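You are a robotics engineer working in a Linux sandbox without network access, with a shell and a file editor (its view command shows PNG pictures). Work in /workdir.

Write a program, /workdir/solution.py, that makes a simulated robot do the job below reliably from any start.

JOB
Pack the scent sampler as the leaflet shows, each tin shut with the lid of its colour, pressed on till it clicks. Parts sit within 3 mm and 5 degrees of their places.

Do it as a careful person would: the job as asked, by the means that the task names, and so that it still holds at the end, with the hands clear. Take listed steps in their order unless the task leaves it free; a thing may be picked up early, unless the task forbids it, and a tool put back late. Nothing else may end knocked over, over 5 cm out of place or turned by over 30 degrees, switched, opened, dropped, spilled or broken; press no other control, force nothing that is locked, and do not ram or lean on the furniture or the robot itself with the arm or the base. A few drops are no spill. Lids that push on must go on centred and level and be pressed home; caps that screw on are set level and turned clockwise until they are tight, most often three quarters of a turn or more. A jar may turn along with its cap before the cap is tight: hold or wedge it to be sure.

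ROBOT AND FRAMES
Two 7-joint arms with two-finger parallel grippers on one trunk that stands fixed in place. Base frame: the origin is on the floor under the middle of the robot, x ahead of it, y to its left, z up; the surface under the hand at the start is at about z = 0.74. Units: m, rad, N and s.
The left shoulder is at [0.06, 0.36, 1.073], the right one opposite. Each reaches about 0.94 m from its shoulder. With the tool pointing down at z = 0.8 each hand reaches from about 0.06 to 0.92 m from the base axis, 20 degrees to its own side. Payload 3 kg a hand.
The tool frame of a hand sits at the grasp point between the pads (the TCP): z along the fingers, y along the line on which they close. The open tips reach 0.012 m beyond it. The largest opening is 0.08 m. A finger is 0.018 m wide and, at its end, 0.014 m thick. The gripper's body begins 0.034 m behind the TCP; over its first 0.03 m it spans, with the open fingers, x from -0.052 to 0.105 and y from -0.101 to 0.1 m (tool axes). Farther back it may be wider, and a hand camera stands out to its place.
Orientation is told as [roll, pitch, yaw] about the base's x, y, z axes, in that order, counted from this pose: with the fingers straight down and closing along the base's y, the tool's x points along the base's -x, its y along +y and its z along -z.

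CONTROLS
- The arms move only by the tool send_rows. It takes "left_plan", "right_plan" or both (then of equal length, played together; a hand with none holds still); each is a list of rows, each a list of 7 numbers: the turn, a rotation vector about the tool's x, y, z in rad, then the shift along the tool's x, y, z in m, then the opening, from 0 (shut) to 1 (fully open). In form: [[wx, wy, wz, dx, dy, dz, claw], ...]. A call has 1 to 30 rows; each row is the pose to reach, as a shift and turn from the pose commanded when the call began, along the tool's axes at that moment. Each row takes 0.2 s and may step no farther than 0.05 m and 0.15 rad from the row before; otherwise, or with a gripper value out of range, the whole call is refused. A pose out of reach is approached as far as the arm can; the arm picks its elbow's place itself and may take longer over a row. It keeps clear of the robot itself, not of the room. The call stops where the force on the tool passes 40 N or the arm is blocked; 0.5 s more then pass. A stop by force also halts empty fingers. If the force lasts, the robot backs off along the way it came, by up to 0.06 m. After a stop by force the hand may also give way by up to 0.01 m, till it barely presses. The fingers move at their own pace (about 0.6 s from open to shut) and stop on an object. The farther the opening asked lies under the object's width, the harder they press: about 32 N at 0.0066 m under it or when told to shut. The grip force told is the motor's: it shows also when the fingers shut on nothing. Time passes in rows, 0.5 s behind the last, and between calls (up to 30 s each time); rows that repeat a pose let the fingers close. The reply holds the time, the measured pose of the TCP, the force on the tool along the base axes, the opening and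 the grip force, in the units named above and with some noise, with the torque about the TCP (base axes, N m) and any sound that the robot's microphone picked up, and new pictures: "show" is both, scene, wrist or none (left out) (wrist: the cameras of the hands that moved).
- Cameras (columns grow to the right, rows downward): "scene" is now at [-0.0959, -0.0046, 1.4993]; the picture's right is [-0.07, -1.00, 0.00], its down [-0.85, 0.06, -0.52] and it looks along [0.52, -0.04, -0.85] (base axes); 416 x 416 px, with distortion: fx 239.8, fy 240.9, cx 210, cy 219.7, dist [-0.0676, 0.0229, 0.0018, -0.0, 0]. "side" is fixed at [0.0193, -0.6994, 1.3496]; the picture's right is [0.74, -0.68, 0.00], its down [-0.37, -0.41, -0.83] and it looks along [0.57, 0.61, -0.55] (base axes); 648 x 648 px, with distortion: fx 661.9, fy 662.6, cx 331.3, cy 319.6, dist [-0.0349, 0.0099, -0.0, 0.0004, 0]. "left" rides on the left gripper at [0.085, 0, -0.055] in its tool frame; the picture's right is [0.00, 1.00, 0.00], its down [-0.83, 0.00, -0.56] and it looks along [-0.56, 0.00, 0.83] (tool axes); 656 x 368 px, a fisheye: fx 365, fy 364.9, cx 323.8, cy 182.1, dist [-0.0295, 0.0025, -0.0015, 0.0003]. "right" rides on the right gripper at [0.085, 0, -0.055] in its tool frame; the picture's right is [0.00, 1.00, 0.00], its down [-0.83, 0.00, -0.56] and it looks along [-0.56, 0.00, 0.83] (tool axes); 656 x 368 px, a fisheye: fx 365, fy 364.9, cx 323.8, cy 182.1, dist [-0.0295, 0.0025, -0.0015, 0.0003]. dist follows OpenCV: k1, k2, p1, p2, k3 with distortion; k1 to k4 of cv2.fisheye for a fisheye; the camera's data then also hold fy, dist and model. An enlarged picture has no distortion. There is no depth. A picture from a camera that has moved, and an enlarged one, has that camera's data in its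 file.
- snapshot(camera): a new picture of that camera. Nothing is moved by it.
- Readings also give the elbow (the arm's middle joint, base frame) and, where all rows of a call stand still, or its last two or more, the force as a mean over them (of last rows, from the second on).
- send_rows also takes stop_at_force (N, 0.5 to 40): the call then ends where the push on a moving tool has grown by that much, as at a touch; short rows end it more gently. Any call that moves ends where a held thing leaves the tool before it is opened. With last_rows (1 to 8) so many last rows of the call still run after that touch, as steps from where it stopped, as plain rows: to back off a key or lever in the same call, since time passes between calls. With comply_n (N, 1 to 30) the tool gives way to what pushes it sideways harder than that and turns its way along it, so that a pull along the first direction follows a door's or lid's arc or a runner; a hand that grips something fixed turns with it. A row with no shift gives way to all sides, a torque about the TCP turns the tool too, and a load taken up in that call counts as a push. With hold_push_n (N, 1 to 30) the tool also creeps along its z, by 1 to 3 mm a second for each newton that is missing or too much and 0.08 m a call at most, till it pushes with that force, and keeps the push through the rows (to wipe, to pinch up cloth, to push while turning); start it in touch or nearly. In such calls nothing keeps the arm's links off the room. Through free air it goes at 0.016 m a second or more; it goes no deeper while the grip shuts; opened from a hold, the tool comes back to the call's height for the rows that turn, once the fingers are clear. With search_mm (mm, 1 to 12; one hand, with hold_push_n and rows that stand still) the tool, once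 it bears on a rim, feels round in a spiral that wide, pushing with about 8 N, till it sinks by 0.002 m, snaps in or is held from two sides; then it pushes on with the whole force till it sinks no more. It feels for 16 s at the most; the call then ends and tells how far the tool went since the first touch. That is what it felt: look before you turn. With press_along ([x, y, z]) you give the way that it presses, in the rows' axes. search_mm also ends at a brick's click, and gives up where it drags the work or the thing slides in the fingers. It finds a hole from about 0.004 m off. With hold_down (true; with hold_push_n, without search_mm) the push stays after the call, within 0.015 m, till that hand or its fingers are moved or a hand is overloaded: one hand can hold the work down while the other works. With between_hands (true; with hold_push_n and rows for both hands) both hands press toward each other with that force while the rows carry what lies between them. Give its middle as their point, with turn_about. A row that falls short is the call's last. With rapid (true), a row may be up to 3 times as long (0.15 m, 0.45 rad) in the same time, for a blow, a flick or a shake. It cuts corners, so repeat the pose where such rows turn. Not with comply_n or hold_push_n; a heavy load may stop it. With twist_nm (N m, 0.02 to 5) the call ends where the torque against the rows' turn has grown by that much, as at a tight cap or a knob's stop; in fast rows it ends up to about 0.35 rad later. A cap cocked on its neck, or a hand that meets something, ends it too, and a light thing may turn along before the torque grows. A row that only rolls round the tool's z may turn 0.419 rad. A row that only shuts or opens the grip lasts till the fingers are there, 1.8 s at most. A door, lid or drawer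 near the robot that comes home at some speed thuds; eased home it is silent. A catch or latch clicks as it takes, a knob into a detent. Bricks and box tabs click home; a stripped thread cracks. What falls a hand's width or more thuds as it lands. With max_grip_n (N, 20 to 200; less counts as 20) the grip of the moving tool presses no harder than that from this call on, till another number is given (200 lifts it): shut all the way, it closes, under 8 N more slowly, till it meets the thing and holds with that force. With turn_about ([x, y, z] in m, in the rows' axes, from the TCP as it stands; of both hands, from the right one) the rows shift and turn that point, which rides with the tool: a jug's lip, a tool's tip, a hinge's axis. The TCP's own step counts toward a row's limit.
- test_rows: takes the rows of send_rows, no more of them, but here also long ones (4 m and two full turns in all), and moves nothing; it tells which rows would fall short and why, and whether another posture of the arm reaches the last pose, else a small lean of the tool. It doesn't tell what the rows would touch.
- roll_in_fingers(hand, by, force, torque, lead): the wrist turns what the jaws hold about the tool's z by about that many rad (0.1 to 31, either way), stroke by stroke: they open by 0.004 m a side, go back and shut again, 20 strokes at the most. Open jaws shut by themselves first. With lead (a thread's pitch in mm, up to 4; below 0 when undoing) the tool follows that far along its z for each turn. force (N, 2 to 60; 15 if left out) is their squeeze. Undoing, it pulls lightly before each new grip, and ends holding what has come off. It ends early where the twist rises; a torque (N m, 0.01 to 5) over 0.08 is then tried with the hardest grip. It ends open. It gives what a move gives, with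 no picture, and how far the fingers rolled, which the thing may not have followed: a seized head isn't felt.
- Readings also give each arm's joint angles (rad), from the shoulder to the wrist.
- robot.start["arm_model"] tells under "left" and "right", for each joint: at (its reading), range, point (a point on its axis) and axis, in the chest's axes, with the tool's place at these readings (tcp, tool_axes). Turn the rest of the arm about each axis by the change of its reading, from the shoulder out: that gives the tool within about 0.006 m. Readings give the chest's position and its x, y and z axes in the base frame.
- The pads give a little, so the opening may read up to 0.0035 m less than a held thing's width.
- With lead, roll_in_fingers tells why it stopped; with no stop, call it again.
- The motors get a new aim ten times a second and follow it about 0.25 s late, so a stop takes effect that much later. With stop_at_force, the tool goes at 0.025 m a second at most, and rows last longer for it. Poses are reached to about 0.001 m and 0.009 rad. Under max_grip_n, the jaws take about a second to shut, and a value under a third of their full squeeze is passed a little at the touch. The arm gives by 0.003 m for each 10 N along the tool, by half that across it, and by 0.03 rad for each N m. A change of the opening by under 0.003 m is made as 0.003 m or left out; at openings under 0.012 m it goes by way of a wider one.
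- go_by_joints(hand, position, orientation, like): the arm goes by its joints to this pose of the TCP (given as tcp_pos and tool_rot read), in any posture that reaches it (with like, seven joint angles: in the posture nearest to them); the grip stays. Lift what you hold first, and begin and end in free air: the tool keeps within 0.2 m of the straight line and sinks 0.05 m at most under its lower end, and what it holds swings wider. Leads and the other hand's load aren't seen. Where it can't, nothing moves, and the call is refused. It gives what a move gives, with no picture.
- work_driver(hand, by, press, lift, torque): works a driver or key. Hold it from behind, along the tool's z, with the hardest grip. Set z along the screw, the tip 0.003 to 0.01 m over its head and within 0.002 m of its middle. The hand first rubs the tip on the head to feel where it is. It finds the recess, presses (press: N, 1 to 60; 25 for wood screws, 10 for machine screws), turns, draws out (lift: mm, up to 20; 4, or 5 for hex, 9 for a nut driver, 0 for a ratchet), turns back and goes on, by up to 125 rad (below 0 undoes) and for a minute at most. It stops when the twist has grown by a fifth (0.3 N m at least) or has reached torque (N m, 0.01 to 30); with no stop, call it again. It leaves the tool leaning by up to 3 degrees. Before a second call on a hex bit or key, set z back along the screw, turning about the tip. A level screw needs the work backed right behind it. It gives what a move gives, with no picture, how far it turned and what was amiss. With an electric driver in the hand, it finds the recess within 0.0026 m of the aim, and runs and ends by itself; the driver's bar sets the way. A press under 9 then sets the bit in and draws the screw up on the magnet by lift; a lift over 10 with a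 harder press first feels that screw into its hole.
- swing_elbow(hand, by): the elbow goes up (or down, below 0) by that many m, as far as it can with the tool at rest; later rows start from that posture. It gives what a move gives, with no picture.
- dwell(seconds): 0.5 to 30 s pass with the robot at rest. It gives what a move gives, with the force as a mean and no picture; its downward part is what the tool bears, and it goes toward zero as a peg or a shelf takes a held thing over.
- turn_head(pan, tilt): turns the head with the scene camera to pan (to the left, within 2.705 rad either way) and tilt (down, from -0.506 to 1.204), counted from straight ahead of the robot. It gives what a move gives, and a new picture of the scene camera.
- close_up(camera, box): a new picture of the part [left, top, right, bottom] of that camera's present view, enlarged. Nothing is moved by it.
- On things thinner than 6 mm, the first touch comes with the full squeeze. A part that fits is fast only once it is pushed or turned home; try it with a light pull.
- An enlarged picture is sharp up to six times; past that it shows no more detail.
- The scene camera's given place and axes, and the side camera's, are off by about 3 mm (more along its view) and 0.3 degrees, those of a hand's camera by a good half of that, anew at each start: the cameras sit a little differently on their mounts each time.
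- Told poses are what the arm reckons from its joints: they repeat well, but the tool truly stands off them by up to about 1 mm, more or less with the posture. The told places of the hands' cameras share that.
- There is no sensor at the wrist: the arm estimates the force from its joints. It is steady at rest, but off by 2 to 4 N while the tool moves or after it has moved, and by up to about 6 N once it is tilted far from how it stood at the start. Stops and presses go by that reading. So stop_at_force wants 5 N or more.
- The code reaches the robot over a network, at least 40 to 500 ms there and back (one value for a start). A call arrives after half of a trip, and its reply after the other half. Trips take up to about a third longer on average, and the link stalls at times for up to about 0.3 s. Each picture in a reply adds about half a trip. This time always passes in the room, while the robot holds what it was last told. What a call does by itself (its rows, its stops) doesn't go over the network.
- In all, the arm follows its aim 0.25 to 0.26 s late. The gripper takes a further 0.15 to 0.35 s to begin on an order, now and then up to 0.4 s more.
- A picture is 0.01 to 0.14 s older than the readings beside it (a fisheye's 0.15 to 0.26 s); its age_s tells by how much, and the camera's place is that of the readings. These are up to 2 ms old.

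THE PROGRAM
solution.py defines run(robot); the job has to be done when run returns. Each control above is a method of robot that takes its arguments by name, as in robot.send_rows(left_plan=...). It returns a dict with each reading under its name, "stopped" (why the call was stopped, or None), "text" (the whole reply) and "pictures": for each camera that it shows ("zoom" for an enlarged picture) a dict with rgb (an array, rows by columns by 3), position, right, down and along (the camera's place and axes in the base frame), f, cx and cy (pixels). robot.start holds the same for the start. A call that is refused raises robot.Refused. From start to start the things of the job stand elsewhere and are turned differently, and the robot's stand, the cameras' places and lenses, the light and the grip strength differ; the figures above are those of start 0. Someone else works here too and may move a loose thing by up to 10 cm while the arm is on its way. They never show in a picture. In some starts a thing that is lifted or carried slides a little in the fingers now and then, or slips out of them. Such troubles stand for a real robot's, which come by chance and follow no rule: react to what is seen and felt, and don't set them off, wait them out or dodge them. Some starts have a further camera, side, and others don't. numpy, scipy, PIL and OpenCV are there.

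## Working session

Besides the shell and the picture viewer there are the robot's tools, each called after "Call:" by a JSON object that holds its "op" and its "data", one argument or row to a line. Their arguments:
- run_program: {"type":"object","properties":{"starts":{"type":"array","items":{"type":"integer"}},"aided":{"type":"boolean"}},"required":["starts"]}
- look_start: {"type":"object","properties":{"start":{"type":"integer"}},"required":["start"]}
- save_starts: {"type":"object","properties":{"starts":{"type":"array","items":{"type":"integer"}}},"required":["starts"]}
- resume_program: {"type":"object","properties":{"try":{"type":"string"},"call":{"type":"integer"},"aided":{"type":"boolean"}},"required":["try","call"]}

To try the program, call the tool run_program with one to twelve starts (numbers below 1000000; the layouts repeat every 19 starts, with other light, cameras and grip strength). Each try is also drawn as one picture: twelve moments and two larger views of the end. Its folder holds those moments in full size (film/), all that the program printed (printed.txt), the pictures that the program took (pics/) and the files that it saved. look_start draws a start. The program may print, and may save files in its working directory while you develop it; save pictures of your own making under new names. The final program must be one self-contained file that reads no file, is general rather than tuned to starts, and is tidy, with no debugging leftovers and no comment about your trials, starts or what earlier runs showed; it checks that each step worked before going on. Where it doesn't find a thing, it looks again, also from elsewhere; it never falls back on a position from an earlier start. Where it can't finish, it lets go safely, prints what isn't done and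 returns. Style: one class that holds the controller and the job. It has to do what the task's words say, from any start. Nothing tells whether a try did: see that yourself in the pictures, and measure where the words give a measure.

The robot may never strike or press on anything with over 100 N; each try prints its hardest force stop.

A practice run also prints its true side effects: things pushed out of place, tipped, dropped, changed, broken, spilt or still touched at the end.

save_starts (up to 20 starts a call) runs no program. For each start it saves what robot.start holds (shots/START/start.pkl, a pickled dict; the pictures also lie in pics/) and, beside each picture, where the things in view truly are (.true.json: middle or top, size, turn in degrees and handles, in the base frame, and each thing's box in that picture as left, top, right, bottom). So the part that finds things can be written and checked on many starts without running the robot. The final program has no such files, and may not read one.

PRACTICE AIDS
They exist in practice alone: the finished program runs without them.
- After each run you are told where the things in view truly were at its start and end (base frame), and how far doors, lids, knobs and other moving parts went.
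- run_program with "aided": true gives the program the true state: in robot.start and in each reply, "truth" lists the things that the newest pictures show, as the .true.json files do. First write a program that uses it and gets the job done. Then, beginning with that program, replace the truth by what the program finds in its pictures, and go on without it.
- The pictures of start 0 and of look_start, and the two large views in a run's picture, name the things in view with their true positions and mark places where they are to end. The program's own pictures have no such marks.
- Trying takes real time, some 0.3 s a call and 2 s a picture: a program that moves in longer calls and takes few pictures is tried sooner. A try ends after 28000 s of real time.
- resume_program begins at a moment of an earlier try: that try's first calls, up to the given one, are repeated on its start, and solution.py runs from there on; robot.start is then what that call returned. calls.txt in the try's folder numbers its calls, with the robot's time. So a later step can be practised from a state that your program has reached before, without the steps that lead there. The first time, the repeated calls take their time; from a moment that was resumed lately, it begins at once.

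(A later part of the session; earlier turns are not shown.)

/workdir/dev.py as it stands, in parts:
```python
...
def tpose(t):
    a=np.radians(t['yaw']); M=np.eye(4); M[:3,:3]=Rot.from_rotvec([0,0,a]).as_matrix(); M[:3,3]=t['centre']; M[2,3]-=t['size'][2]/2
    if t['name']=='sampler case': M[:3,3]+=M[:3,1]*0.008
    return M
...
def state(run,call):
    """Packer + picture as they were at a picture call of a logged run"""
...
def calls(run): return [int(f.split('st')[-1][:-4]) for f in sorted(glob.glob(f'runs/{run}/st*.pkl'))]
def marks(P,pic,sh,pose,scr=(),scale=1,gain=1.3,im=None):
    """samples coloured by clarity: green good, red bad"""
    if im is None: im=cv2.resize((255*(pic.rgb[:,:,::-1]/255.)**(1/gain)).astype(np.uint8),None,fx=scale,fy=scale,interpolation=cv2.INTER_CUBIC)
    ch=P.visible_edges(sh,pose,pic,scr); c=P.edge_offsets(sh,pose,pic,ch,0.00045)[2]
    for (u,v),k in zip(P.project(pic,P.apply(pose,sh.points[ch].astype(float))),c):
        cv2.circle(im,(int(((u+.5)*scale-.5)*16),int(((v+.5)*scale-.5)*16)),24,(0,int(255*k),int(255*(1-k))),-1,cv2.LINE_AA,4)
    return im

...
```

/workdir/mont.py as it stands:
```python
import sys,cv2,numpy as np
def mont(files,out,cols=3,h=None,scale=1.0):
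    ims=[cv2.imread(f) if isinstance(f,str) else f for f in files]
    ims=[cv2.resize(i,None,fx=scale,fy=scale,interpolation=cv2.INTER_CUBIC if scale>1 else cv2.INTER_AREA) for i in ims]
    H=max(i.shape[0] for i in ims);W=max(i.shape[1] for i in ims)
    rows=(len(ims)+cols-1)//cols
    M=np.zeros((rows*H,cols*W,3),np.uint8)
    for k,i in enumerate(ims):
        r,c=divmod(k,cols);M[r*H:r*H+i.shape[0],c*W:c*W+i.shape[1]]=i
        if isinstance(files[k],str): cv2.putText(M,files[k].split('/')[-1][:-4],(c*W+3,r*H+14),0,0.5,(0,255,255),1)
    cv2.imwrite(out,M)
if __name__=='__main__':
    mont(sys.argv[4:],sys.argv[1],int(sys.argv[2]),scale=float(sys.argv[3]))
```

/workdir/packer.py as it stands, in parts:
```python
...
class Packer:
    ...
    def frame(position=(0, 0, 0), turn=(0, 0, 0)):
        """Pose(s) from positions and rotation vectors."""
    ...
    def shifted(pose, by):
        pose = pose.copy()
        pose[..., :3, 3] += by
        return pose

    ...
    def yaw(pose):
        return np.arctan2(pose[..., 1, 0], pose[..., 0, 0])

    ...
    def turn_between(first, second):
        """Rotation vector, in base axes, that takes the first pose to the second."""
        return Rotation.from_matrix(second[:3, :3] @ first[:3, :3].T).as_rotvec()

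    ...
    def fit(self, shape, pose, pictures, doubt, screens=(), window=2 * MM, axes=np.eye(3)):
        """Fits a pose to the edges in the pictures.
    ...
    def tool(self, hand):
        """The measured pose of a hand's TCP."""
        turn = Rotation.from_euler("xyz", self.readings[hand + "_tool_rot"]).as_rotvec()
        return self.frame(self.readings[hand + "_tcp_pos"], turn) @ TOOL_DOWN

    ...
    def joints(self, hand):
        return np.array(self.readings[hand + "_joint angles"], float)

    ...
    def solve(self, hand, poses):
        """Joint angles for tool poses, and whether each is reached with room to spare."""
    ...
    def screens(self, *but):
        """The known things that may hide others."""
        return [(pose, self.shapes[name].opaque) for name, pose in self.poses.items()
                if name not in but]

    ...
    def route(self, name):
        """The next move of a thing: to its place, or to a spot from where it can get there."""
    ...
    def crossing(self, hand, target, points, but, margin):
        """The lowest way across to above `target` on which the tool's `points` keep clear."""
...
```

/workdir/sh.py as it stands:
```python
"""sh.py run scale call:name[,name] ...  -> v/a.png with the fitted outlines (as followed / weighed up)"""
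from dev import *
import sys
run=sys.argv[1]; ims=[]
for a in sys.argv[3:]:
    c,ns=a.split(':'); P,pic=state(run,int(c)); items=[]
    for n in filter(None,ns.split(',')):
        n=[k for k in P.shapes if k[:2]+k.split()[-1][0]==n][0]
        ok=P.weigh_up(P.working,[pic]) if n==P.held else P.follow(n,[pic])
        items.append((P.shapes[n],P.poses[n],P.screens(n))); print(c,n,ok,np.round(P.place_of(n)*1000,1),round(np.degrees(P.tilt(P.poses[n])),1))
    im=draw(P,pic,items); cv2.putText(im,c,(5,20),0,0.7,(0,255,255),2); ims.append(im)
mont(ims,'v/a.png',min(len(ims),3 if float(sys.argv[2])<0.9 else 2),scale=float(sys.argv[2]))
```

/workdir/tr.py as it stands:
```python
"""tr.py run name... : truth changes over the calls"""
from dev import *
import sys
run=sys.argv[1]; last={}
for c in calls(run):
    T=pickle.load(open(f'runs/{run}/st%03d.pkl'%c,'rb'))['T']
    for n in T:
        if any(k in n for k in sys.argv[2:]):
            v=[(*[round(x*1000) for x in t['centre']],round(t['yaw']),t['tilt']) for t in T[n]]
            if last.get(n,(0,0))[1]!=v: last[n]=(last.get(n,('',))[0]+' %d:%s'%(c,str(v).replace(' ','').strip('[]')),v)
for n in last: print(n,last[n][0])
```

```bash
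cd /workdir && python sh.py 016_start20 0.8 27:lod,cac 39:lod,cac 43:lod,cac; ls runs/016_start20/st0[0-4]*; grep -h "set_down\|^ *[0-9]* install" runs/016_start2[125]/log.txt | cut -c1-90 | head -70
```

```text
27 long divider None [568.2 -84.8 841.2] 0.3
27 case True [571.1 -76.  767. ] 0.0
39 long divider True [568.9 -83.9 771. ] 0.0
39 case True [570.1 -76.  767. ] 0.0
43 long divider True [569.6 -81.5 771. ] 0.0
43 case True [569.3 -73.7 767. ] 0.0
runs/016_start20/st001.pkl
runs/016_start20/st002.pkl
runs/016_start20/st004.pkl
runs/016_start20/st006.pkl
runs/016_start20/st010.pkl
runs/016_start20/st012.pkl
runs/016_start20/st014.pkl
runs/016_start20/st015.pkl
runs/016_start20/st018.pkl
runs/016_start20/st020.pkl
runs/016_start20/st026.pkl
runs/016_start20/st027.pkl
runs/016_start20/st032.pkl
runs/016_start20/st033.pkl
runs/016_start20/st039.pkl
runs/016_start20/st040.pkl
runs/016_start20/st043.pkl
runs/016_start20/st046.pkl
 12 install long divider
 38  set_down short by 2.4 off [ 0.1 -0.4] turn [-0.2  0.2  0. ]
 47 install first short divider
 67  set_down short by 0.1 off [-0.9  0.4] turn [-0.1  0.2 -0.1]
 92  set_down short by -0.2 off [-0.1  0.1] turn [0.2 0.3 0.1]
114  set_down short by 4.2 off [-0.5  0.2] turn [ 0.1  0.1 -0.2]
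123  set_down short by 7.6 off [0.8 0.3] turn [-0.  -0.1  0.1]
129  set_down short by 6.9 off [-0.6  0.6] turn [-0.   0.1  0.2]
135  set_down short by 6.8 off [0.7 0. ] turn [-0.  -0.2 -0.2]
139   set_down short by 1.4 off [0.8 0.3] turn [-0.  -0.1  0. ]
175  set_down short by 18.1 off [-0.1 -0.2] turn [-0.  -0.2  0.2]
181  set_down short by 20.1 off [0.9 0.4] turn [-0.1 -0.1 -0.2]
187  set_down short by 0.9 off [ 0.2 -0. ] turn [ 0.   0.4 -0. ]
206  set_down short by 1.8 off [ 0.1 -0. ] turn [ 0.1 -0.  -0.1]
231  set_down short by 18.5 off [0.7 0.3] turn [-0.3  0.1  0. ]
237  set_down short by -0.7 off [0.2 0.5] turn [-0.3 -0.1  0.1]
256  set_down short by 23.9 off [-0.1  0.2] turn [-0.   0.1 -0.2]
262  set_down short by 0.1 off [-0.7  0.3] turn [ 0.  0. -0.]
281  set_down short by 0.3 off [-0.2  0.3] turn [-0.   0.3 -0. ]
300  set_down short by 0.3 off [0.2 0.3] turn [-0.1 -0.   0.3]
319  set_down short by -0.4 off [-0.3  0.6] turn [-0.1 -0.1  0. ]
344  set_down short by 21.8 off [0.9 0.7] turn [ 0.3  0.  -0.3]
350  set_down short by 1.1 off [0.4 0.1] turn [-0.3  0.   0.2]
375  set_down short by -1.7 off [ 0. -0.] turn [ 0.1 -0.3  0.2]
394  set_down short by 0.4 off [0.7 0.3] turn [-0.2  0.2 -0.1]
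413  set_down short by 0.2 off [0.6 0.1] turn [0.2 0.3 0.2]
 12 install long divider
 34  set_down short by -0.2 off [-0.5  0. ] turn [ 0.  -0.   0.2]
 54  set_down short by -0.2 off [0.3 0.1] turn [-0.1  0.  -0.1]
 74  set_down short by -0.2 off [0.5 0.5] turn [-0.1  0.  -0.1]
 82 install first short divider
101  set_down short by 0.1 off [-0.4  0.2] turn [-0.1  0.1  0.1]
109 install second short divider
128  set_down short by 0.0 off [ 0.4 -0.2] turn [-0.1  0.1  0.1]
136 install purple tin
155  set_down short by -0.1 off [0.2 0.3] turn [ 0.  -0.3  0.1]
163 install orange tin
181  set_down short by 0.0 off [-0.4  0.1] turn [ 0.3 -0.   0.2]
190 install green tin
210  set_down short by 0.1 off [ 0.  -0.3] turn [-0.  -0.1  0.3]
219 install pink tin
239  set_down short by 0.2 off [-0.3  0.1] turn [-0.1 -0.  -0.1]
247 install purple lid
266  set_down short by 0.8 off [ 0.5 -0.3] turn [0.  0.  0.1]
286 install orange lid
304  set_down short by 0.9 off [0.4 0. ] turn [0.  0.3 0.2]
324 install green lid
343  set_down short by 1.1 off [-0.4 -0.9] turn [ 0.3  0.1 -0.3]
363 install pink lid
382  set_down short by 0.8 off [ 0.1 -0.1] turn [ 0.   0.1 -0.1]
402 install match pot
420  set_down short by -0.1 off [ 0.3 -0.4] turn [-0.4 -0.  -0. ]
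428 install snuffer bell
449  set_down short by 1.2 off [ 0.  -0.5] turn [ 0.   0.2 -0.1]
471  set_down short by 1.5 off [0.8 0.1] turn [0.1 0.  0. ]
479 install cover
499  set_down short by 0.1 off [-0.3  0.8] turn [-0.1 -0.2 -0.1]
518  set_down short by -0.3 off [0.1 0.9] turn [-0.2 -0.1  0.1]
537  set_down short by 0.4 off [-0.9  0.8] turn [-0.1 -0.1 -0.2]
556  set_down short by 0.5 off [-0.4  0.3] turn [-0.  -0.1 -0.2]
 12 install long divider
 32  set_down short by -0.5 off [-0.2  0.5] turn [-0.   0.3  0. ]
 41 install first short divider
 61  set_down short by -0.3 off [ 0.  -0.2] turn [-0. -0. -0.]
 69 install second short divider
 92  set_down short by 6.3 off [ 0.6 -0.6] turn [ 0.1  0.2 -0.2]
 98  set_down short by 6.3 off [ 0.7 -0.3] turn [-0.1 -0.1  0. ]
104  set_down short by 6.4 off [ 0.8 -0.2] turn [-0.1 -0.1 -0. ]
110  set_down short by 6.6 off [ 0.7 -0.3] turn [-0.1 -0.1  0. ]
115   set_down short by 0.6 off [ 1.3 -0.7] turn [ 0.1 -0.1  0. ]
```

View /workdir/v/a.png

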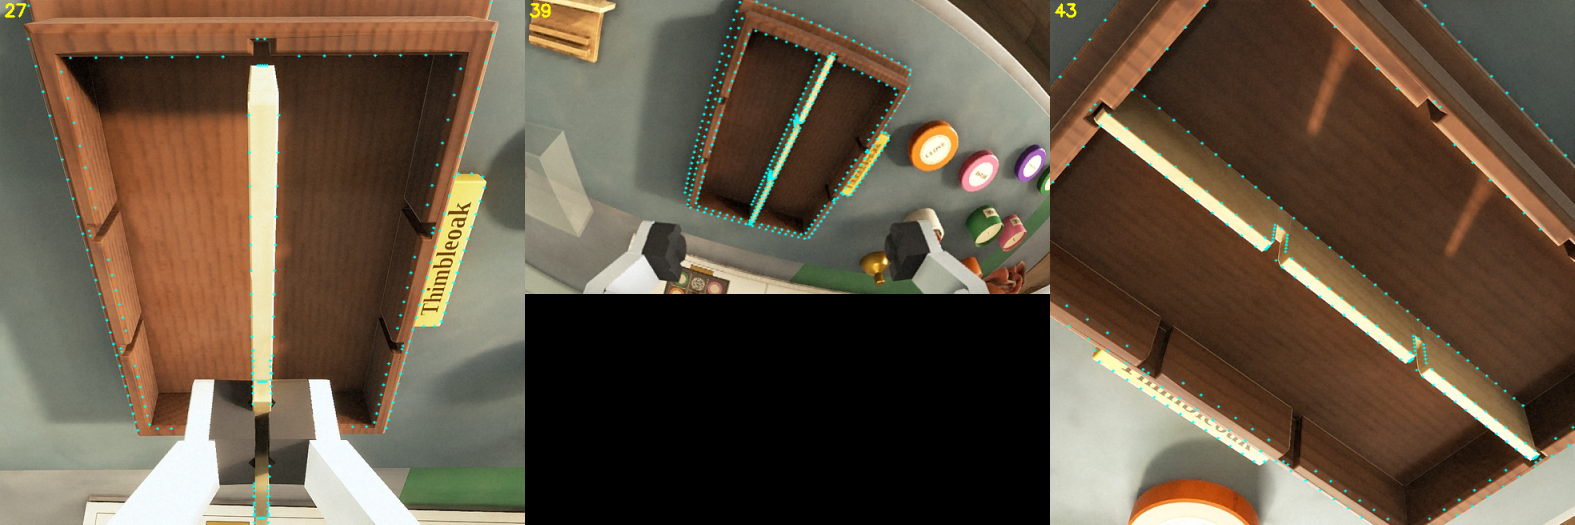

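```bash
cd /workdir && cat > t12.py <<'EOF'
"""per-picture single view fits of the case vs truth"""
from dev import *
import sys
np.set_printoptions(precision=1,suppress=True,linewidth=200)
run=sys.argv[1]
for c in calls(run):
    if not int(sys.argv[2])<=c<=int(sys.argv[3]): continue
    P,pic=state(run,c)
    if 'case' not in P.poses: continue
    t=P.T['sampler case'][0]; sh=P.shapes['case']; pose=tpose(t)
    f=P.fit(sh,P.poses['case'],[pic],[.005,.005,.0002,.001,.001,.03],P.screens('case'),.003)
    g=P.fit(sh,f.pose,[pic],[.005,.005,.005,.02,.02,.03],P.screens('case'),.002)
    if f.count>60: print(c,P.working[0],'Z' if pic.dist is None else 'F',pic.position*1000,'n',f.count,'e%.2f'%f.edges,(f.pose-pose)[:2,3]*1000,'%.2f'%np.degrees(P.yaw(f.pose)),'| e%.2f'%g.edges,(g.pose-pose)[:3,3]*1000,np.degrees(P.turn_between(f.pose,g.pose)),t['centre'][:2])
EOF
python t12.py 016_start20 14 125
```

```text
14 r F [ 405.8 -312.1  966.1] n 118 e0.74 [-2.2 -0.4] -179.59 | e0.77 [-2.8  0.8 -0.7] [0.7 0.7 0.5] [0.571, -0.076]
26 r F [467.7 -86.4 909.4] n 140 e0.61 [-1.3 -0.3] -179.63 | e0.64 [-0.8  0.2  0.1] [-0.7 -0.7 -0.2] [0.571, -0.076]
27 r Z [467.8 -86.5 909.4] n 142 e0.72 [ 0.1 -0. ] -179.34 | e0.76 [ 0.3 -0.1 -0.2] [ 0.4 -0.3  0. ] [0.571, -0.076]
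32 r F [468.7 -85.6 908.8] n 138 e0.62 [-1.1  0.4] -179.33 | e0.66 [-0.6  0.9 -1. ] [-0.2 -0.5  0.1] [0.57, -0.076]
33 r Z [468.6 -85.6 908.9] n 140 e0.70 [0. 0.] -179.10 | e0.74 [ 0.1 -0.1  0. ] [ 0.5 -0.1 -0. ] [0.57, -0.076]
39 r F [ 444.4 -135.3  968.2] n 219 e0.67 [0.2 0.4] -179.38 | e0.70 [ 0.3  0.5 -0.9] [-0.3 -1.  -0.2] [0.57, -0.076]
40 r Z [ 444.5 -135.2  968.2] n 183 e0.71 [0.4 0.8] -179.32 | e0.75 [0.5 1.  0.1] [-0.5 -0.3 -0.1] [0.57, -0.076]
43 r Z [ 666.1 -177.   968.4] n 108 e0.72 [-0.7  2.3] -179.41 | e0.73 [-0.5  2.1  0.7] [-0.  -0.2 -0. ] [0.57, -0.076]
46 r Z [465.2 -88.7 880.9] n 128 e0.79 [0.1 0.1] -179.34 | e0.78 [0.1 0.2 0. ] [-0.2 -0.1 -0. ] [0.57, -0.076]
51 r F [468.5 -85.  910. ] n 140 e0.61 [-0.   1.3] -179.16 | e0.66 [ 0.3  1.3 -0.8] [-0.6 -0.2 -0.2] [0.57, -0.077]
52 r Z [468.5 -85.  909.9] n 140 e0.66 [-0.   0.8] -179.32 | e0.76 [ 0.3  0.5 -0.2] [ 0.3 -0.4  0.3] [0.57, -0.077]
54 r F [461.9 -85.2 914.6] n 145 e0.60 [0.  0.7] -179.15 | e0.64 [ 0.8  1.1 -0.9] [-0.1 -0.7  0.1] [0.57, -0.077]
55 r Z [461.9 -85.2 914.6] n 145 e0.71 [0.2 0.8] -179.25 | e0.76 [ 0.4  0.5 -0.2] [ 0.5 -0.3  0.2] [0.57, -0.077]
60 r F [460.5 -85.5 914.1] n 144 e0.63 [0.1 1.2] -179.17 | e0.66 [ 0.9  1.1 -0.9] [-0.1 -0.7  0.2] [0.57, -0.077]
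61 r Z [460.5 -85.5 914.1] n 145 e0.63 [0.1 1.1] -179.29 | e0.68 [0.5 1.1 0. ] [-0.5 -0.6 -0.2] [0.57, -0.077]
66 r F [460.8 -85.8 914.6] n 145 e0.63 [-0.9  0.6] -179.43 | e0.66 [-0.5  0.9 -0. ] [-0.5 -0.7 -0.1] [0.57, -0.077]
67 r Z [460.8 -85.8 914.6] n 167 e0.73 [0.2 0.8] -179.19 | e0.76 [ 0.3  0.5 -0.2] [ 0.6 -0.2  0.2] [0.57, -0.077]
72 r F [459.9 -85.6 914.2] n 145 e0.60 [-0.9  1. ] -179.27 | e0.64 [-0.5  0.8  0.2] [-0.4 -0.7 -0.3] [0.57, -0.077]
73 r Z [459.9 -85.6 914.1] n 149 e0.70 [0.2 0.8] -179.20 | e0.74 [ 0.3  0.5 -0.2] [ 0.5 -0.2  0.2] [0.57, -0.077]
83 r F [ 438.  -136.7  981.1] n 217 e0.67 [0.6 0.5] -179.12 | e0.71 [ 0.6  0.7 -0.8] [-0.2 -1.  -0.1] [0.57, -0.077]
84 r Z [ 438.  -136.5  981.2] n 194 e0.67 [0.7 1.4] -179.46 | e0.74 [0.9 1.5 0.5] [-0.4 -0.4  0.1] [0.57, -0.077]
87 r Z [ 660.1 -178.7  980.8] n 117 e0.70 [-0.6  2.4] -179.18 | e0.71 [-0.5  2.3  0.4] [ 0.  -0.2 -0.1] [0.57, -0.077]
90 r Z [469.3 -86.5 904.2] n 142 e0.73 [0.5 0.9] -179.37 | e0.78 [ 0.4  1.1 -0.9] [0.2 0.4 0.1] [0.57, -0.077]
95 r F [466.1 -85.2 909.1] n 140 e0.63 [-0.1  0.8] -179.17 | e0.67 [ 0.4  1.4 -0.6] [-0.6 -0.3 -0.2] [0.57, -0.077]
96 r Z [466.  -85.2 909.1] n 140 e0.64 [-0.3  0.9] -179.58 | e0.75 [-0.5  0.6 -0.1] [0.5 0.5 0.1] [0.57, -0.077]
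98 r F [453.1 -86.1 894.5] n 129 e0.62 [0.4 1.1] -179.23 | e0.65 [ 0.8  1.2 -0.4] [-0.5 -0.1 -0.1] [0.57, -0.077]
99 r Z [453.1 -86.2 894.5] n 127 e0.68 [-2.6  0.6] -179.79 | e0.72 [-1.8  0.4  0.1] [0.2 0.5 0.3] [0.57, -0.077]
104 r F [454.3 -86.3 896.3] n 130 e0.65 [0.1 0.9] -178.83 | e0.64 [ 0.4  1.5 -0.3] [-0.4 -0.1 -0.4] [0.57, -0.077]
105 r Z [454.3 -86.3 896.2] n 127 e0.68 [-3.2  0.6] -179.26 | e0.71 [-2.7  0.7  0.3] [ 0.   0.4 -0.2] [0.57, -0.077]
110 r F [453.  -88.  895.9] n 131 e0.68 [-0.   0.3] -178.77 | e0.65 [0.1 0.5 0. ] [-0.3  0.2 -0.1] [0.57, -0.077]
111 r Z [453.  -88.1 895.9] n 127 e0.68 [-3.   0.2] -179.12 | e0.71 [-2.3  0.3  0.2] [ 0.1  0.5 -0.2] [0.57, -0.077]
117 r F [ 444.5 -136.1  970.9] n 216 e0.66 [-0.4  0.8] -179.17 | e0.70 [-0.3  0.9 -0.8] [-0.3 -1.1 -0.1] [0.57, -0.077]
118 r Z [ 444.5 -136.   970.9] n 188 e0.71 [-0.2  1. ] -179.02 | e0.76 [-0.2  1.2  0.3] [-0.5 -0.3 -0.2] [0.57, -0.077]
121 r Z [ 667.1 -178.8  970.5] n 114 e0.73 [-1.3  2.2] -179.07 | e0.73 [-1.1  2.1  0.5] [ 0.  -0.1 -0. ] [0.57, -0.077]
124 r Z [468.8 -88.1 876.4] n 105 e0.76 [-0.7  0.5] -179.09 | e0.76 [-0.6  0.5  0.1] [ 0.  -0.1  0.1] [0.57, -0.077]
```

```bash
cd /workdir && sed -n 22,72p runs/016_start21/log.txt | cut -c1-165 | sed 's/ divider//; s/refit //'; python tr.py 016_start21 "sampler case" | cut -c1-600
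```

```text
 12 install long
 18  long e0.81 p0.93 n321 [ 593.  -360.9  769.2] y90.0 t0.0 |err [0.  1.1 0.2] y-0 t0
 18  route right final=True cost 2.8 pick [ 593.1 -315.9  781.5] lean 0 yaw -90 drop [ 671.3 -137.   783.5] lean 0 yaw 90 room 4.5 11.5
 22  long e0.91 p0.96 n127 [ 591.5 -360.2  768.8] y89.9 t0.0 |err [-1.5  1.8 -0.2] y-0 t0
 24  grip gap 3.0
 30  long e0.80 p0.94 n72 [671.6 -78.3 844.1] y-90.7 t9.2 |err [ 0.6 14.7 -8.9] y-1 t0
 30  case e0.70 p0.94 n324 [665.1 -89.3 767.2] y-90.2 t0.0 |err [0.1 2.7 0.2] y-0 t0
 33  long e0.82 p0.67 n72 [ 673.5 -103.1  858.7] y-90.1 t6.1 |err [-0.5  1.9 -2.3] y-0 t9
 33  case e0.64 p0.79 n332 [665.3 -89.4 767.2] y-90.3 t0.0 |err [0.3 2.6 0.2] y-0 t0
 36  long e0.79 p0.67 n75 [673.3 -89.3 853.6] y-90.2 t0.2 |err [-0.7  1.7 -2.4] y-0 t3
 36  case e0.69 p0.93 n328 [665.  -89.2 767.3] y-90.2 t0.0 |err [0.  2.8 0.3] y-0 t0
 38  set_down short by 2.4 off [ 0.1 -0.4] turn [-0.2  0.2  0. ]
 47  long e0.82 p0.66 n296 [672.5 -89.9 772.3] y-90.2 t0.0 |err [-0.5  1.1  1.3] y-0 t0
 47  case e0.71 p0.69 n288 [664.5 -89.9 768.1] y-90.1 t0.0 |err [-0.5  2.1  1.1] y-0 t0
 47  long e0.82 p0.66 n297 [672.5 -89.9 772.3] y-90.2 t0.0 |err [-0.5  1.1  1.3] y-0 t0
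 47  is_in_place True [0.  0.  1.9]
 47 install first short
 54  first short e0.83 p0.98 n200 [ 510.4 -361.2  769.5] y90.1 t0.5 |err [0.4 0.8 0.5] y0 t0
 54  route right final=True cost 0.8 pick [ 510.5 -377.2  781.5] lean 0 yaw -90 drop [688.5 -60.9 783.5] lean 0 yaw -0 room 4.5 3.5
 58  first short e0.92 p0.97 n60 [ 509.2 -361.4  768.7] y90.0 t0.0 |err [-0.8  0.6 -0.3] y0 t0
 60  grip gap 3.0
 65  first short e0.88 p0.79 n54 [672.1 -60.8 840.3] y179.7 t0.2 |err [-0.9  1.2  0.3] y-0 t0
 65  case e0.68 p0.81 n237 [664.6 -90.6 767.2] y-90.1 t0.0 |err [-0.4  1.4  0.2] y-0 t0
 67  set_down short by 0.1 off [-0.9  0.4] turn [-0.1  0.2 -0.1]
 75  first short e0.81 p0.69 n166 [674.  -62.6 777.6] y179.8 t1.1 |err [2.  0.4 6.6] y-0 t0
 75  case e0.71 p0.79 n89 [664.3 -90.8 768.1] y-90.2 t0.1 |err [-0.7  1.2  1.1] y-0 t0
 75  first short e0.78 p0.90 n176 [678.2 -59.9 778.1] y-179.6 t15.5 |err [6.2 3.1 7.1] y0 t0
 75  is_in_place False [  7.2   7.5 270.4]
 75  route right final=True cost 1.9 pick [694.5 -63.2 789.7] lean 15 yaw 0 drop [688.4 -61.8 783.5] lean 0 yaw -0 room 9.3 3.5
 78  first short e0.70 p0.82 n63 [678.  -60.4 778.1] y-179.7 t15.5 |err [6.  2.6 7.1] y0 t0
 80  grip gap 3.4
 84  first short e0.89 p0.80 n53 [667.9 -62.2 831.3] y179.7 t7.7 |err [ 0.9  1.8 -2.7] y-0 t2
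 84  case e0.69 p0.81 n237 [664.1 -84.7 767.2] y-90.0 t0.2 |err [0.1 1.3 0.2] y0 t0
 87  first short e0.90 p0.78 n53 [670.1 -55.7 844.1] y-179.8 t8.5 |err [-0.9  1.3  0.1] y0 t9
 87  case e0.67 p0.81 n192 [663.8 -84.7 767.2] y-90.0 t0.0 |err [-0.2  1.3  0.2] y-0 t0
 90  first short e0.90 p0.81 n49 [671.6 -56.2 846.8] y179.9 t0.2 |err [-0.4  1.8 -0.2] y-0 t2
 90  case e0.61 p0.81 n217 [663.4 -85.1 767.4] y-89.8 t0.0 |err [-0.6  0.9  0.4] y0 t0
 92  set_down short by -0.2 off [-0.1  0.1] turn [0.2 0.3 0.1]
100  first short e0.80 p0.79 n169 [672.2 -56.9 776.9] y180.0 t1.2 |err [0.2 0.1 5.9] y-0 t0
100  case e0.73 p0.79 n91 [663.4 -85.3 768.1] y-90.2 t0.1 |err [-0.6  0.7  1.1] y-0 t0
100  first short e0.82 p0.70 n167 [673.3 -57.  777.1] y179.9 t1.0 |err [ 1.3 -0.   6.1] y-0 t0
100  is_in_place False [ 2.   6.2 16.7]
100  route right final=True cost 0.4 pick [689.2 -57.2 789.8] lean 1 yaw -0 drop [687.5 -56.4 783.5] lean 0 yaw -0 room 6.6 3.5
103  first short e0.76 p0.82 n51 [673.3 -56.1 777.2] y-179.9 t1.0 |err [1.3 0.9 6.2] y0 t0
105  grip gap 2.7
109  first short e0.84 p0.67 n55 [669.  -56.5 838.2] y-179.9 t3.2 |err [-1.   1.5  3.2] y0 t0
109  case e0.67 p0.81 n237 [663.7 -85.3 767.2] y-90.0 t0.0 |err [-0.3  0.7  0.2] y-0 t0
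112  first short e0.84 p0.67 n55 [671.8 -56.7 841.1] y-179.8 t0.3 |err [-1.2  1.3  3.1] y0 t3
112  case e0.69 p0.81 n243 [663.6 -85.3 767.2] y-90.0 t0.0 |err [-0.4  0.7  0.2] y-0 t0
114  set_down short by 4.2 off [-0.5  0.2] turn [ 0.1  0.1 -0.2]
118  first short e0.88 p0.82 n68 [673.3 -56.6 833.9] y179.5 t11.6 |err [ 0.3  1.4 -3.1] y0 t1
sampler case  1:(665,-92,767,-90,0) 83:(664,-86,767,-90,0) 117:(664,-87,767,-90,0) 126:(663,-87,767,-90,0) 132:(662,-87,767,-89,0) 191:(662,-87,767,-90,0) 210:(663,-88,767,-90,0) 222:(646,-84,767,-85,0) 253:(646,-85,767,-85,0) 278:(646,-86,767,-85,0) 297:(646,-87,767,-85,0) 398:(647,-87,767,-85,0)
```

```bash
cd /workdir && grep -A 16 "install second" runs/016_start25/log.txt | cut -c1-165 | sed 's/ divider//; s/refit //'; grep -A 22 "install orange tin" runs/016_start25/log.txt | cut -c1-185
```

```text
 69 install second short
 76  second short e0.92 p0.98 n176 [ 601.7 -461.   769. ] y89.7 t0.0 |err [-1.3  1.   0. ] y-0 t0
 76  route right final=True cost 0.7 pick [ 601.6 -477.   781.5] lean 0 yaw -90 drop [ 768.3 -204.   783.5] lean 0 yaw 0 room 4.5 3.7
 80  second short e0.91 p0.97 n59 [ 601.5 -461.7  768.8] y89.7 t0.0 |err [-1.5  0.3 -0.2] y-0 t0
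 82  grip gap 3.1
 87  second short e0.88 p0.82 n76 [ 751.7 -203.3  836.6] y-179.8 t10.5 |err [-0.3  0.7 -4.4] y0 t0
 87  case e0.76 p0.81 n239 [ 744.8 -174.9  766.5] y-89.7 t0.0 |err [-0.2  1.1 -0.5] y-1 t0
 90  second short e0.90 p0.82 n71 [ 752.5 -203.3  841.7] y-179.7 t0.3 |err [ 0.5  0.7 -4.3] y-1 t11
 90  case e0.72 p0.78 n147 [ 745.1 -174.5  766.7] y-89.9 t0.0 |err [ 0.1  1.5 -0.3] y-1 t0
 92  set_down short by 6.3 off [ 0.6 -0.6] turn [ 0.1  0.2 -0.2]
 96  second short e0.87 p0.82 n72 [ 753.6 -203.8  841.3] y179.9 t0.2 |err [ 0.6  1.2 -4.7] y-0 t9
 96  case e0.72 p0.78 n149 [ 745.2 -174.5  766.7] y-89.8 t0.0 |err [ 0.2  1.5 -0.3] y-1 t0
 98  set_down short by 6.3 off [ 0.7 -0.3] turn [-0.1 -0.1  0. ]
102  second short e0.89 p0.82 n72 [ 753.1 -203.3  841.1] y-179.8 t0.1 |err [ 0.1  0.7 -4.9] y-1 t9
102  case e0.72 p0.78 n149 [ 745.2 -174.4  766.5] y-89.9 t0.0 |err [ 0.2  1.6 -0.5] y-1 t0
104  set_down short by 6.4 off [ 0.8 -0.2] turn [-0.1 -0.1 -0. ]
108  second short e0.87 p0.82 n72 [ 753.4 -203.7  841. ] y-179.8 t0.2 |err [ 0.4  1.3 -5. ] y-1 t9
177 install orange tin
186  refit orange tin e0.77 p0.90 n160 [816.2 154.2 769.9] y-1.8 t0.0 |err [ 0.2  1.2 -0.1] y42 t0
190  refit orange tin e0.94 p0.97 n80 [816.8 152.4 770.2] y-1.8 t0.0 |err [ 0.8 -0.6  0.2] y42 t0
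190  read_label True [816.8 152.4 770. ] y-46.5 t0.0 |err [ 0.8 -0.6 -0. ] y-2 t0
190  route left final=False cost 4.4 pick [816.8 152.4 791. ] lean 0 yaw -17 drop [750.  95. 791.] lean 0 yaw -30 room 27.0 7.3
193  refit orange tin e0.95 p0.97 n80 [816.4 153.9 770. ] y-46.5 t0.0 |err [ 0.4  0.9 -0. ] y-2 t0
195  grip gap 46.6
198  refit orange tin e0.91 p0.68 n76 [752.9  95.  810.7] y-58.9 t0.3 |err [0.9 0.  0.7] y-2 t0
200  set_down short by -0.8 off [ 0.  -0.4] turn [-0.1 -0.1  0.1]
208  refit orange tin e0.74 p0.96 n160 [749.4  94.7 769.8] y-60.0 t0.0 |err [ 0.4  0.7 -0.2] y-2 t0
208  route right final=True cost 1.7 pick [748.1  93.9 790.8] lean 12 yaw 30 drop [ 778.4 -232.6  798.8] lean 12 yaw -0 room 11.8 3.2
212  let_go 
221  refit orange tin e0.82 p0.91 n160 [749.6  95.8 771.5] y-60.0 t0.0 |err [0.6 1.8 1.5] y-2 t0
221  route right final=True cost 1.7 pick [748.3  95.  790.8] lean 12 yaw 30 drop [ 778.4 -232.6  798.8] lean 12 yaw -0 room 11.8 3.2
225  let_go 
234  refit orange tin e0.80 p0.91 n160 [749.6  96.1 771.6] y-60.0 t0.0 |err [0.6 2.1 1.6] y-2 t0
234  route right final=True cost 1.7 pick [748.3  95.4 790.8] lean 12 yaw 30 drop [ 778.4 -232.6  798.8] lean 12 yaw -0 room 11.8 3.2
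238  let_go 
247  refit orange tin e0.78 p0.91 n160 [749.3  95.9 771.3] y-60.0 t0.0 |err [0.3 1.9 1.3] y-2 t0
247  route right final=True cost 1.7 pick [748.   95.1 790.8] lean 12 yaw 30 drop [ 778.4 -232.6  798.8] lean 12 yaw -0 room 11.8 3.2
251  let_go 
260  refit orange tin e0.81 p0.90 n160 [749.5  96.  771.5] y-60.0 t0.0 |err [0.5 2.  1.5] y-2 t0
260  route right final=True cost 1.7 pick [748.2  95.2 790.8] lean 12 yaw 30 drop [ 778.4 -232.6  798.8] lean 12 yaw -0 room 11.8 3.2
```

```bash
cd /workdir && cat > t13.py <<'EOF'
from dev import *
import sys
ims=[]
for a in sys.argv[1:]:
    run,c=a.split(':'); P,pic=state(run,int(c)); sh=P.shapes['case']
    f=P.fit(sh,P.poses['case'],[pic],[.002,.002,.0002,.001,.001,.02],P.screens('case'),.002)
    ims.append(marks(P,pic,sh,f.pose,P.screens('case'),1.2,1.5))
mont(ims,'v/a.png',2)
EOF
python t13.py 016_start20:105 016_start21:36; sed -n 205,214p runs/016_start25/calls.txt | cut -c1-250
```

```text
205 480.7 s close_up
206 485.1 s send_rows
207 487.1 s send_rows
208 487.4 s close_up
209 493.7 s send_rows
210 497.7 s send_rows
211 501.7 s send_rows
212 504.1 s send_rows
213 505.6 s send_rows
214 507.3 s send_rows
```

View /workdir/v/a.png

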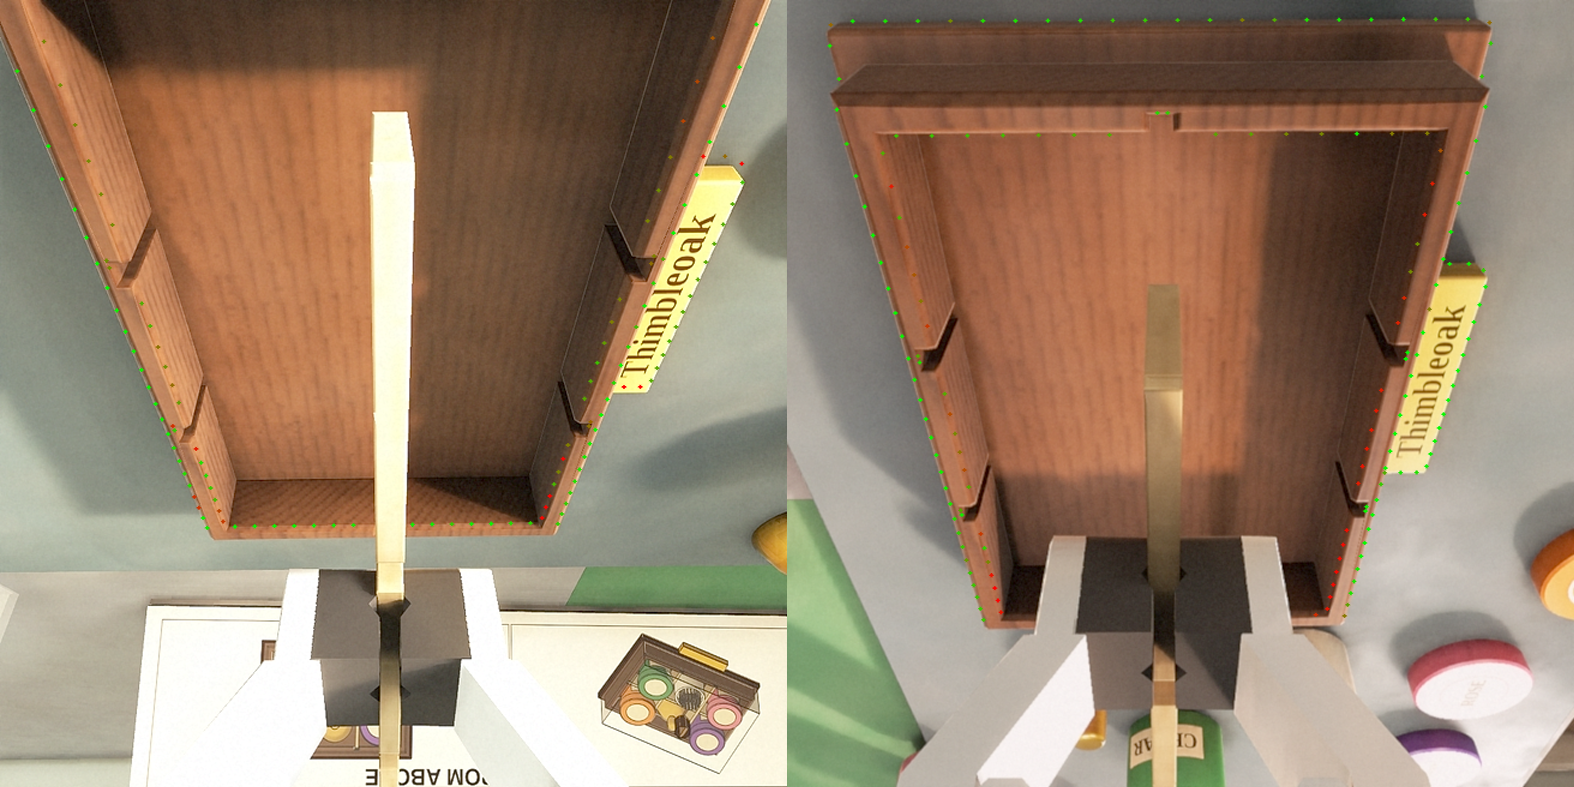

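```bash
cd /workdir && cat > t14.py <<'EOF'
from dev import *
np.set_printoptions(precision=2,suppress=True,linewidth=200)
P,pic=state('016_start25',208); print(P.working, P.joints('right'),P.tool('right')[:3,3], P.joints('left'))
P.aims={h:P.tool(h) for h in('left','right')}
P.labelled.add('orange tin'); P.board_outline=np.array([[1,0,-2.]])
P.poses['orange tin']=P.frame([.7494,.0947,.752],[0,0,np.radians(-60)])
m=P.route('orange tin'); print(m.hand,m.pick[:3,3],P.solve(m.hand,m.pick[None]))
t=P.shifted(m.pick,[0,0,.03]); way=P.crossing('right',t,P.hand.body_skin,[],.02)
for w in way: print(w[:3,3],np.degrees(P.yaw(w@np.diag([-1,1,-1,1.]))),P.solve('right',w[None]))
print(np.array(P.robot.start['arm_model']['right']['range']))
for c in (221,234): P,pic=state('016_start25',c); print(c,P.joints('right'),P.tool('right')[:3,3],P.joints('left'),P.tool('left')[:3,3])
EOF
python t14.py; cat ba.py | head -50
```

```text
left [ 0.76 -0.89 -0.96  2.57 -0.73  1.28  0.28] [ 0.42 -0.48  1.05] [ 0.11  0.9   0.34  1.28 -0.31  1.01 -1.84]
right [0.75 0.09 0.79] (array([[ 0.58,  1.22,  0.01,  0.91, -0.03,  0.81,  0.08]]), array([ True]))
[ 0.42 -0.48  1.05] 0.11459155902616462 (array([[-0.18, -0.5 , -0.13,  2.63, -0.08,  1.01, -0.26]]), array([ True]))
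[ 0.58 -0.19  1.05] 14.979127977670842 (array([[ 0.31, -0.02, -0.01,  2.18,  0.01,  0.88,  0.04]]), array([ True]))
[0.75 0.09 1.05] 29.999999999999996 (array([[ 0.57,  0.95,  0.03,  0.75, -0.04,  1.26,  0.07]]), array([False]))
[[-2.86  2.86]
 [-1.73  1.73]
 [-2.86  2.86]
 [ 0.1   3.04]
 [-2.86  2.86]
 [-0.58  3.12]
 [-3.65  2.08]]
221 [ 1.13 -1.43 -1.08  2.51 -1.09  1.73  0.57] [ 0.42 -0.48  1.05] [ 0.11  0.84  0.32  1.38 -0.29  0.96 -1.06] [0.75 0.11 0.86]
234 [ 1.12 -1.44 -1.08  2.52 -1.09  1.73  0.56] [ 0.42 -0.48  1.05] [ 0.11  0.85  0.32  1.37 -0.28  0.96 -1.07] [0.75 0.11 0.86]
"""bundle adjustment over logged runs: camera errors and shape dimensions"""
from dev import *
from cal import ax,rad,zz
import sys,os,scipy.sparse as sp,scipy.sparse.linalg as spl
NM={'case':'sampler case','cover':'case cover','first short divider':'short divider','second short divider':'short divider'}
near=lambda a,b,t=0.03:np.abs(a-b)<t
plate=lambda p:(p[:,1]<-70.5)&(np.abs(p[:,0])<38.5); rest=lambda p:~plate(p)
def params(kind,p):
    r,z=np.hypot(p[:,0],p[:,1]),p[:,2]; out={}
    if kind=='case':
        for i in(0,1):
            for v in np.unique(np.abs(p[:,i]).round(2)):
                if near(np.abs(p[:,i]),v).sum()>=(6 if v<84 and i else 4) and v>(37 if i==0 else 55) and near(np.abs(p[:,i]),v).sum()>7: out['%s%.1f'%('xy'[i],v)]=ax(i,v)(p)
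        for v in np.unique(z.round(2)):
            if near(z,v).sum()>12 and not near(v,30): out['z%.1f'%v]=zz(lambda r,z:near(z,v))(p)
    elif kind=='cover':
        out={'x':ax(0,np.abs(p[:,0]).max())(p),'y':ax(1,np.abs(p[:,1]).max())(p),'top':zz(lambda r,z:(r>30)&near(z,z[r>30].max()))(p),'z0':zz(lambda r,z:near(z,z.min()))(p),'kr':rad(lambda r,z:r<14)(p),'ktop':zz(lambda r,z:near(z,z.max()))(p),'kbot':zz(lambda r,z:(r<14)&near(z,z[r<14].min()))(p)}
    elif kind=='divider':
        out={'x':ax(0,np.abs(p[:,0]).max())(p),'y':ax(1,np.abs(p[:,1]).max())(p),'top':zz(lambda r,z:near(z,z.max()))(p),'z0':zz(lambda r,z:near(z,z.min()))(p)}
    else:
        keys,cnt=np.unique(np.c_[r,z].round(1),axis=0,return_counts=True); ring=np.zeros(len(p),bool)
        T=SH.tangents
        for (a,b) in keys:
            m=near(r,a,.06)&near(z,b,.06)&(np.abs(T[:,2])<0.01)
            if m.sum()>8: out['r%.1f@%.1f'%(a,b)]=rad(lambda r,z:m)(p); out['z%.1f@%.1f'%(b,a)]=zz(lambda r,z:m)(p); ring|=m
        out['flank']=rad(lambda r,z:~ring&(r>8))(p)
    return out
def gather(run):
    global SH
    obs=[]
    for c in calls(run):
        s=pickle.load(open(f'runs/{run}/st%03d.pkl'%c,'rb'))
        if 'zoom' not in s['pic']: continue
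        P,pic=state(run,c); h=P.working; R=P.tool(h)[:3,:3]; pic0=pic.position.copy()
        for n in P.poses:
            if n==P.held or n in('stand','leaflet') or NM.get(n,n) not in P.T: continue
            sh=SH=P.shapes[n]; t=min(P.T[NM.get(n,n)],key=lambda t:np.linalg.norm(P.place_of(n)-t['centre']))
            if t['tilt'] or np.linalg.norm(P.place_of(n)-t['centre'])>0.006: continue
            pose=tpose(t); pose[2,3]=min((0.752,0.758,0.76),key=lambda z:abs(z-pose[2,3]))
            if t['centre'][2]>0.79 and n!='cover': continue
            if n=='cover' and pose[2,3]!=0.752: continue
            scr=P.screens(n); ch=P.visible_edges(sh,pose,pic,scr)
            if len(ch)<(0.35 if n=='case' else 0.75)*P.showing(sh,pose[None],pic)[0].sum(): continue
            f=P.fit(sh,pose,[pic],[.003,.003,.002,.003,.003,.01 if sh.period else 1e-6],scr)
            if f.edges<0.5: continue
            ch=P.visible_edges(sh,f.pose,pic,scr); J,o,cl=P.edge_offsets(sh,f.pose,pic,ch,0.0006)
            cen=P.apply(f.pose,sh.centre[None])[0]; d=np.r_[cen-P.apply(pose,sh.centre[None])[0]-(pic.position-pic0),P.turn_between(pose,f.pose)]
            kind=n.split()[-1]; D={k:(J[:,:3]*(v[ch]@f.pose[:3,:3].T)).sum(1) for k,v in params(kind,sh.points*1000.).items()}
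            obs.append(dict(run=run,c=c,h=h,n=n,key=(n,tuple(t['centre']),t['yaw']),kind=kind,J=J,o=o,cl=cl,d=d,D=D,R=R,lever=cen-pic0,shift=P.camera_errors[h][:3,3].copy()))
    return obs
```

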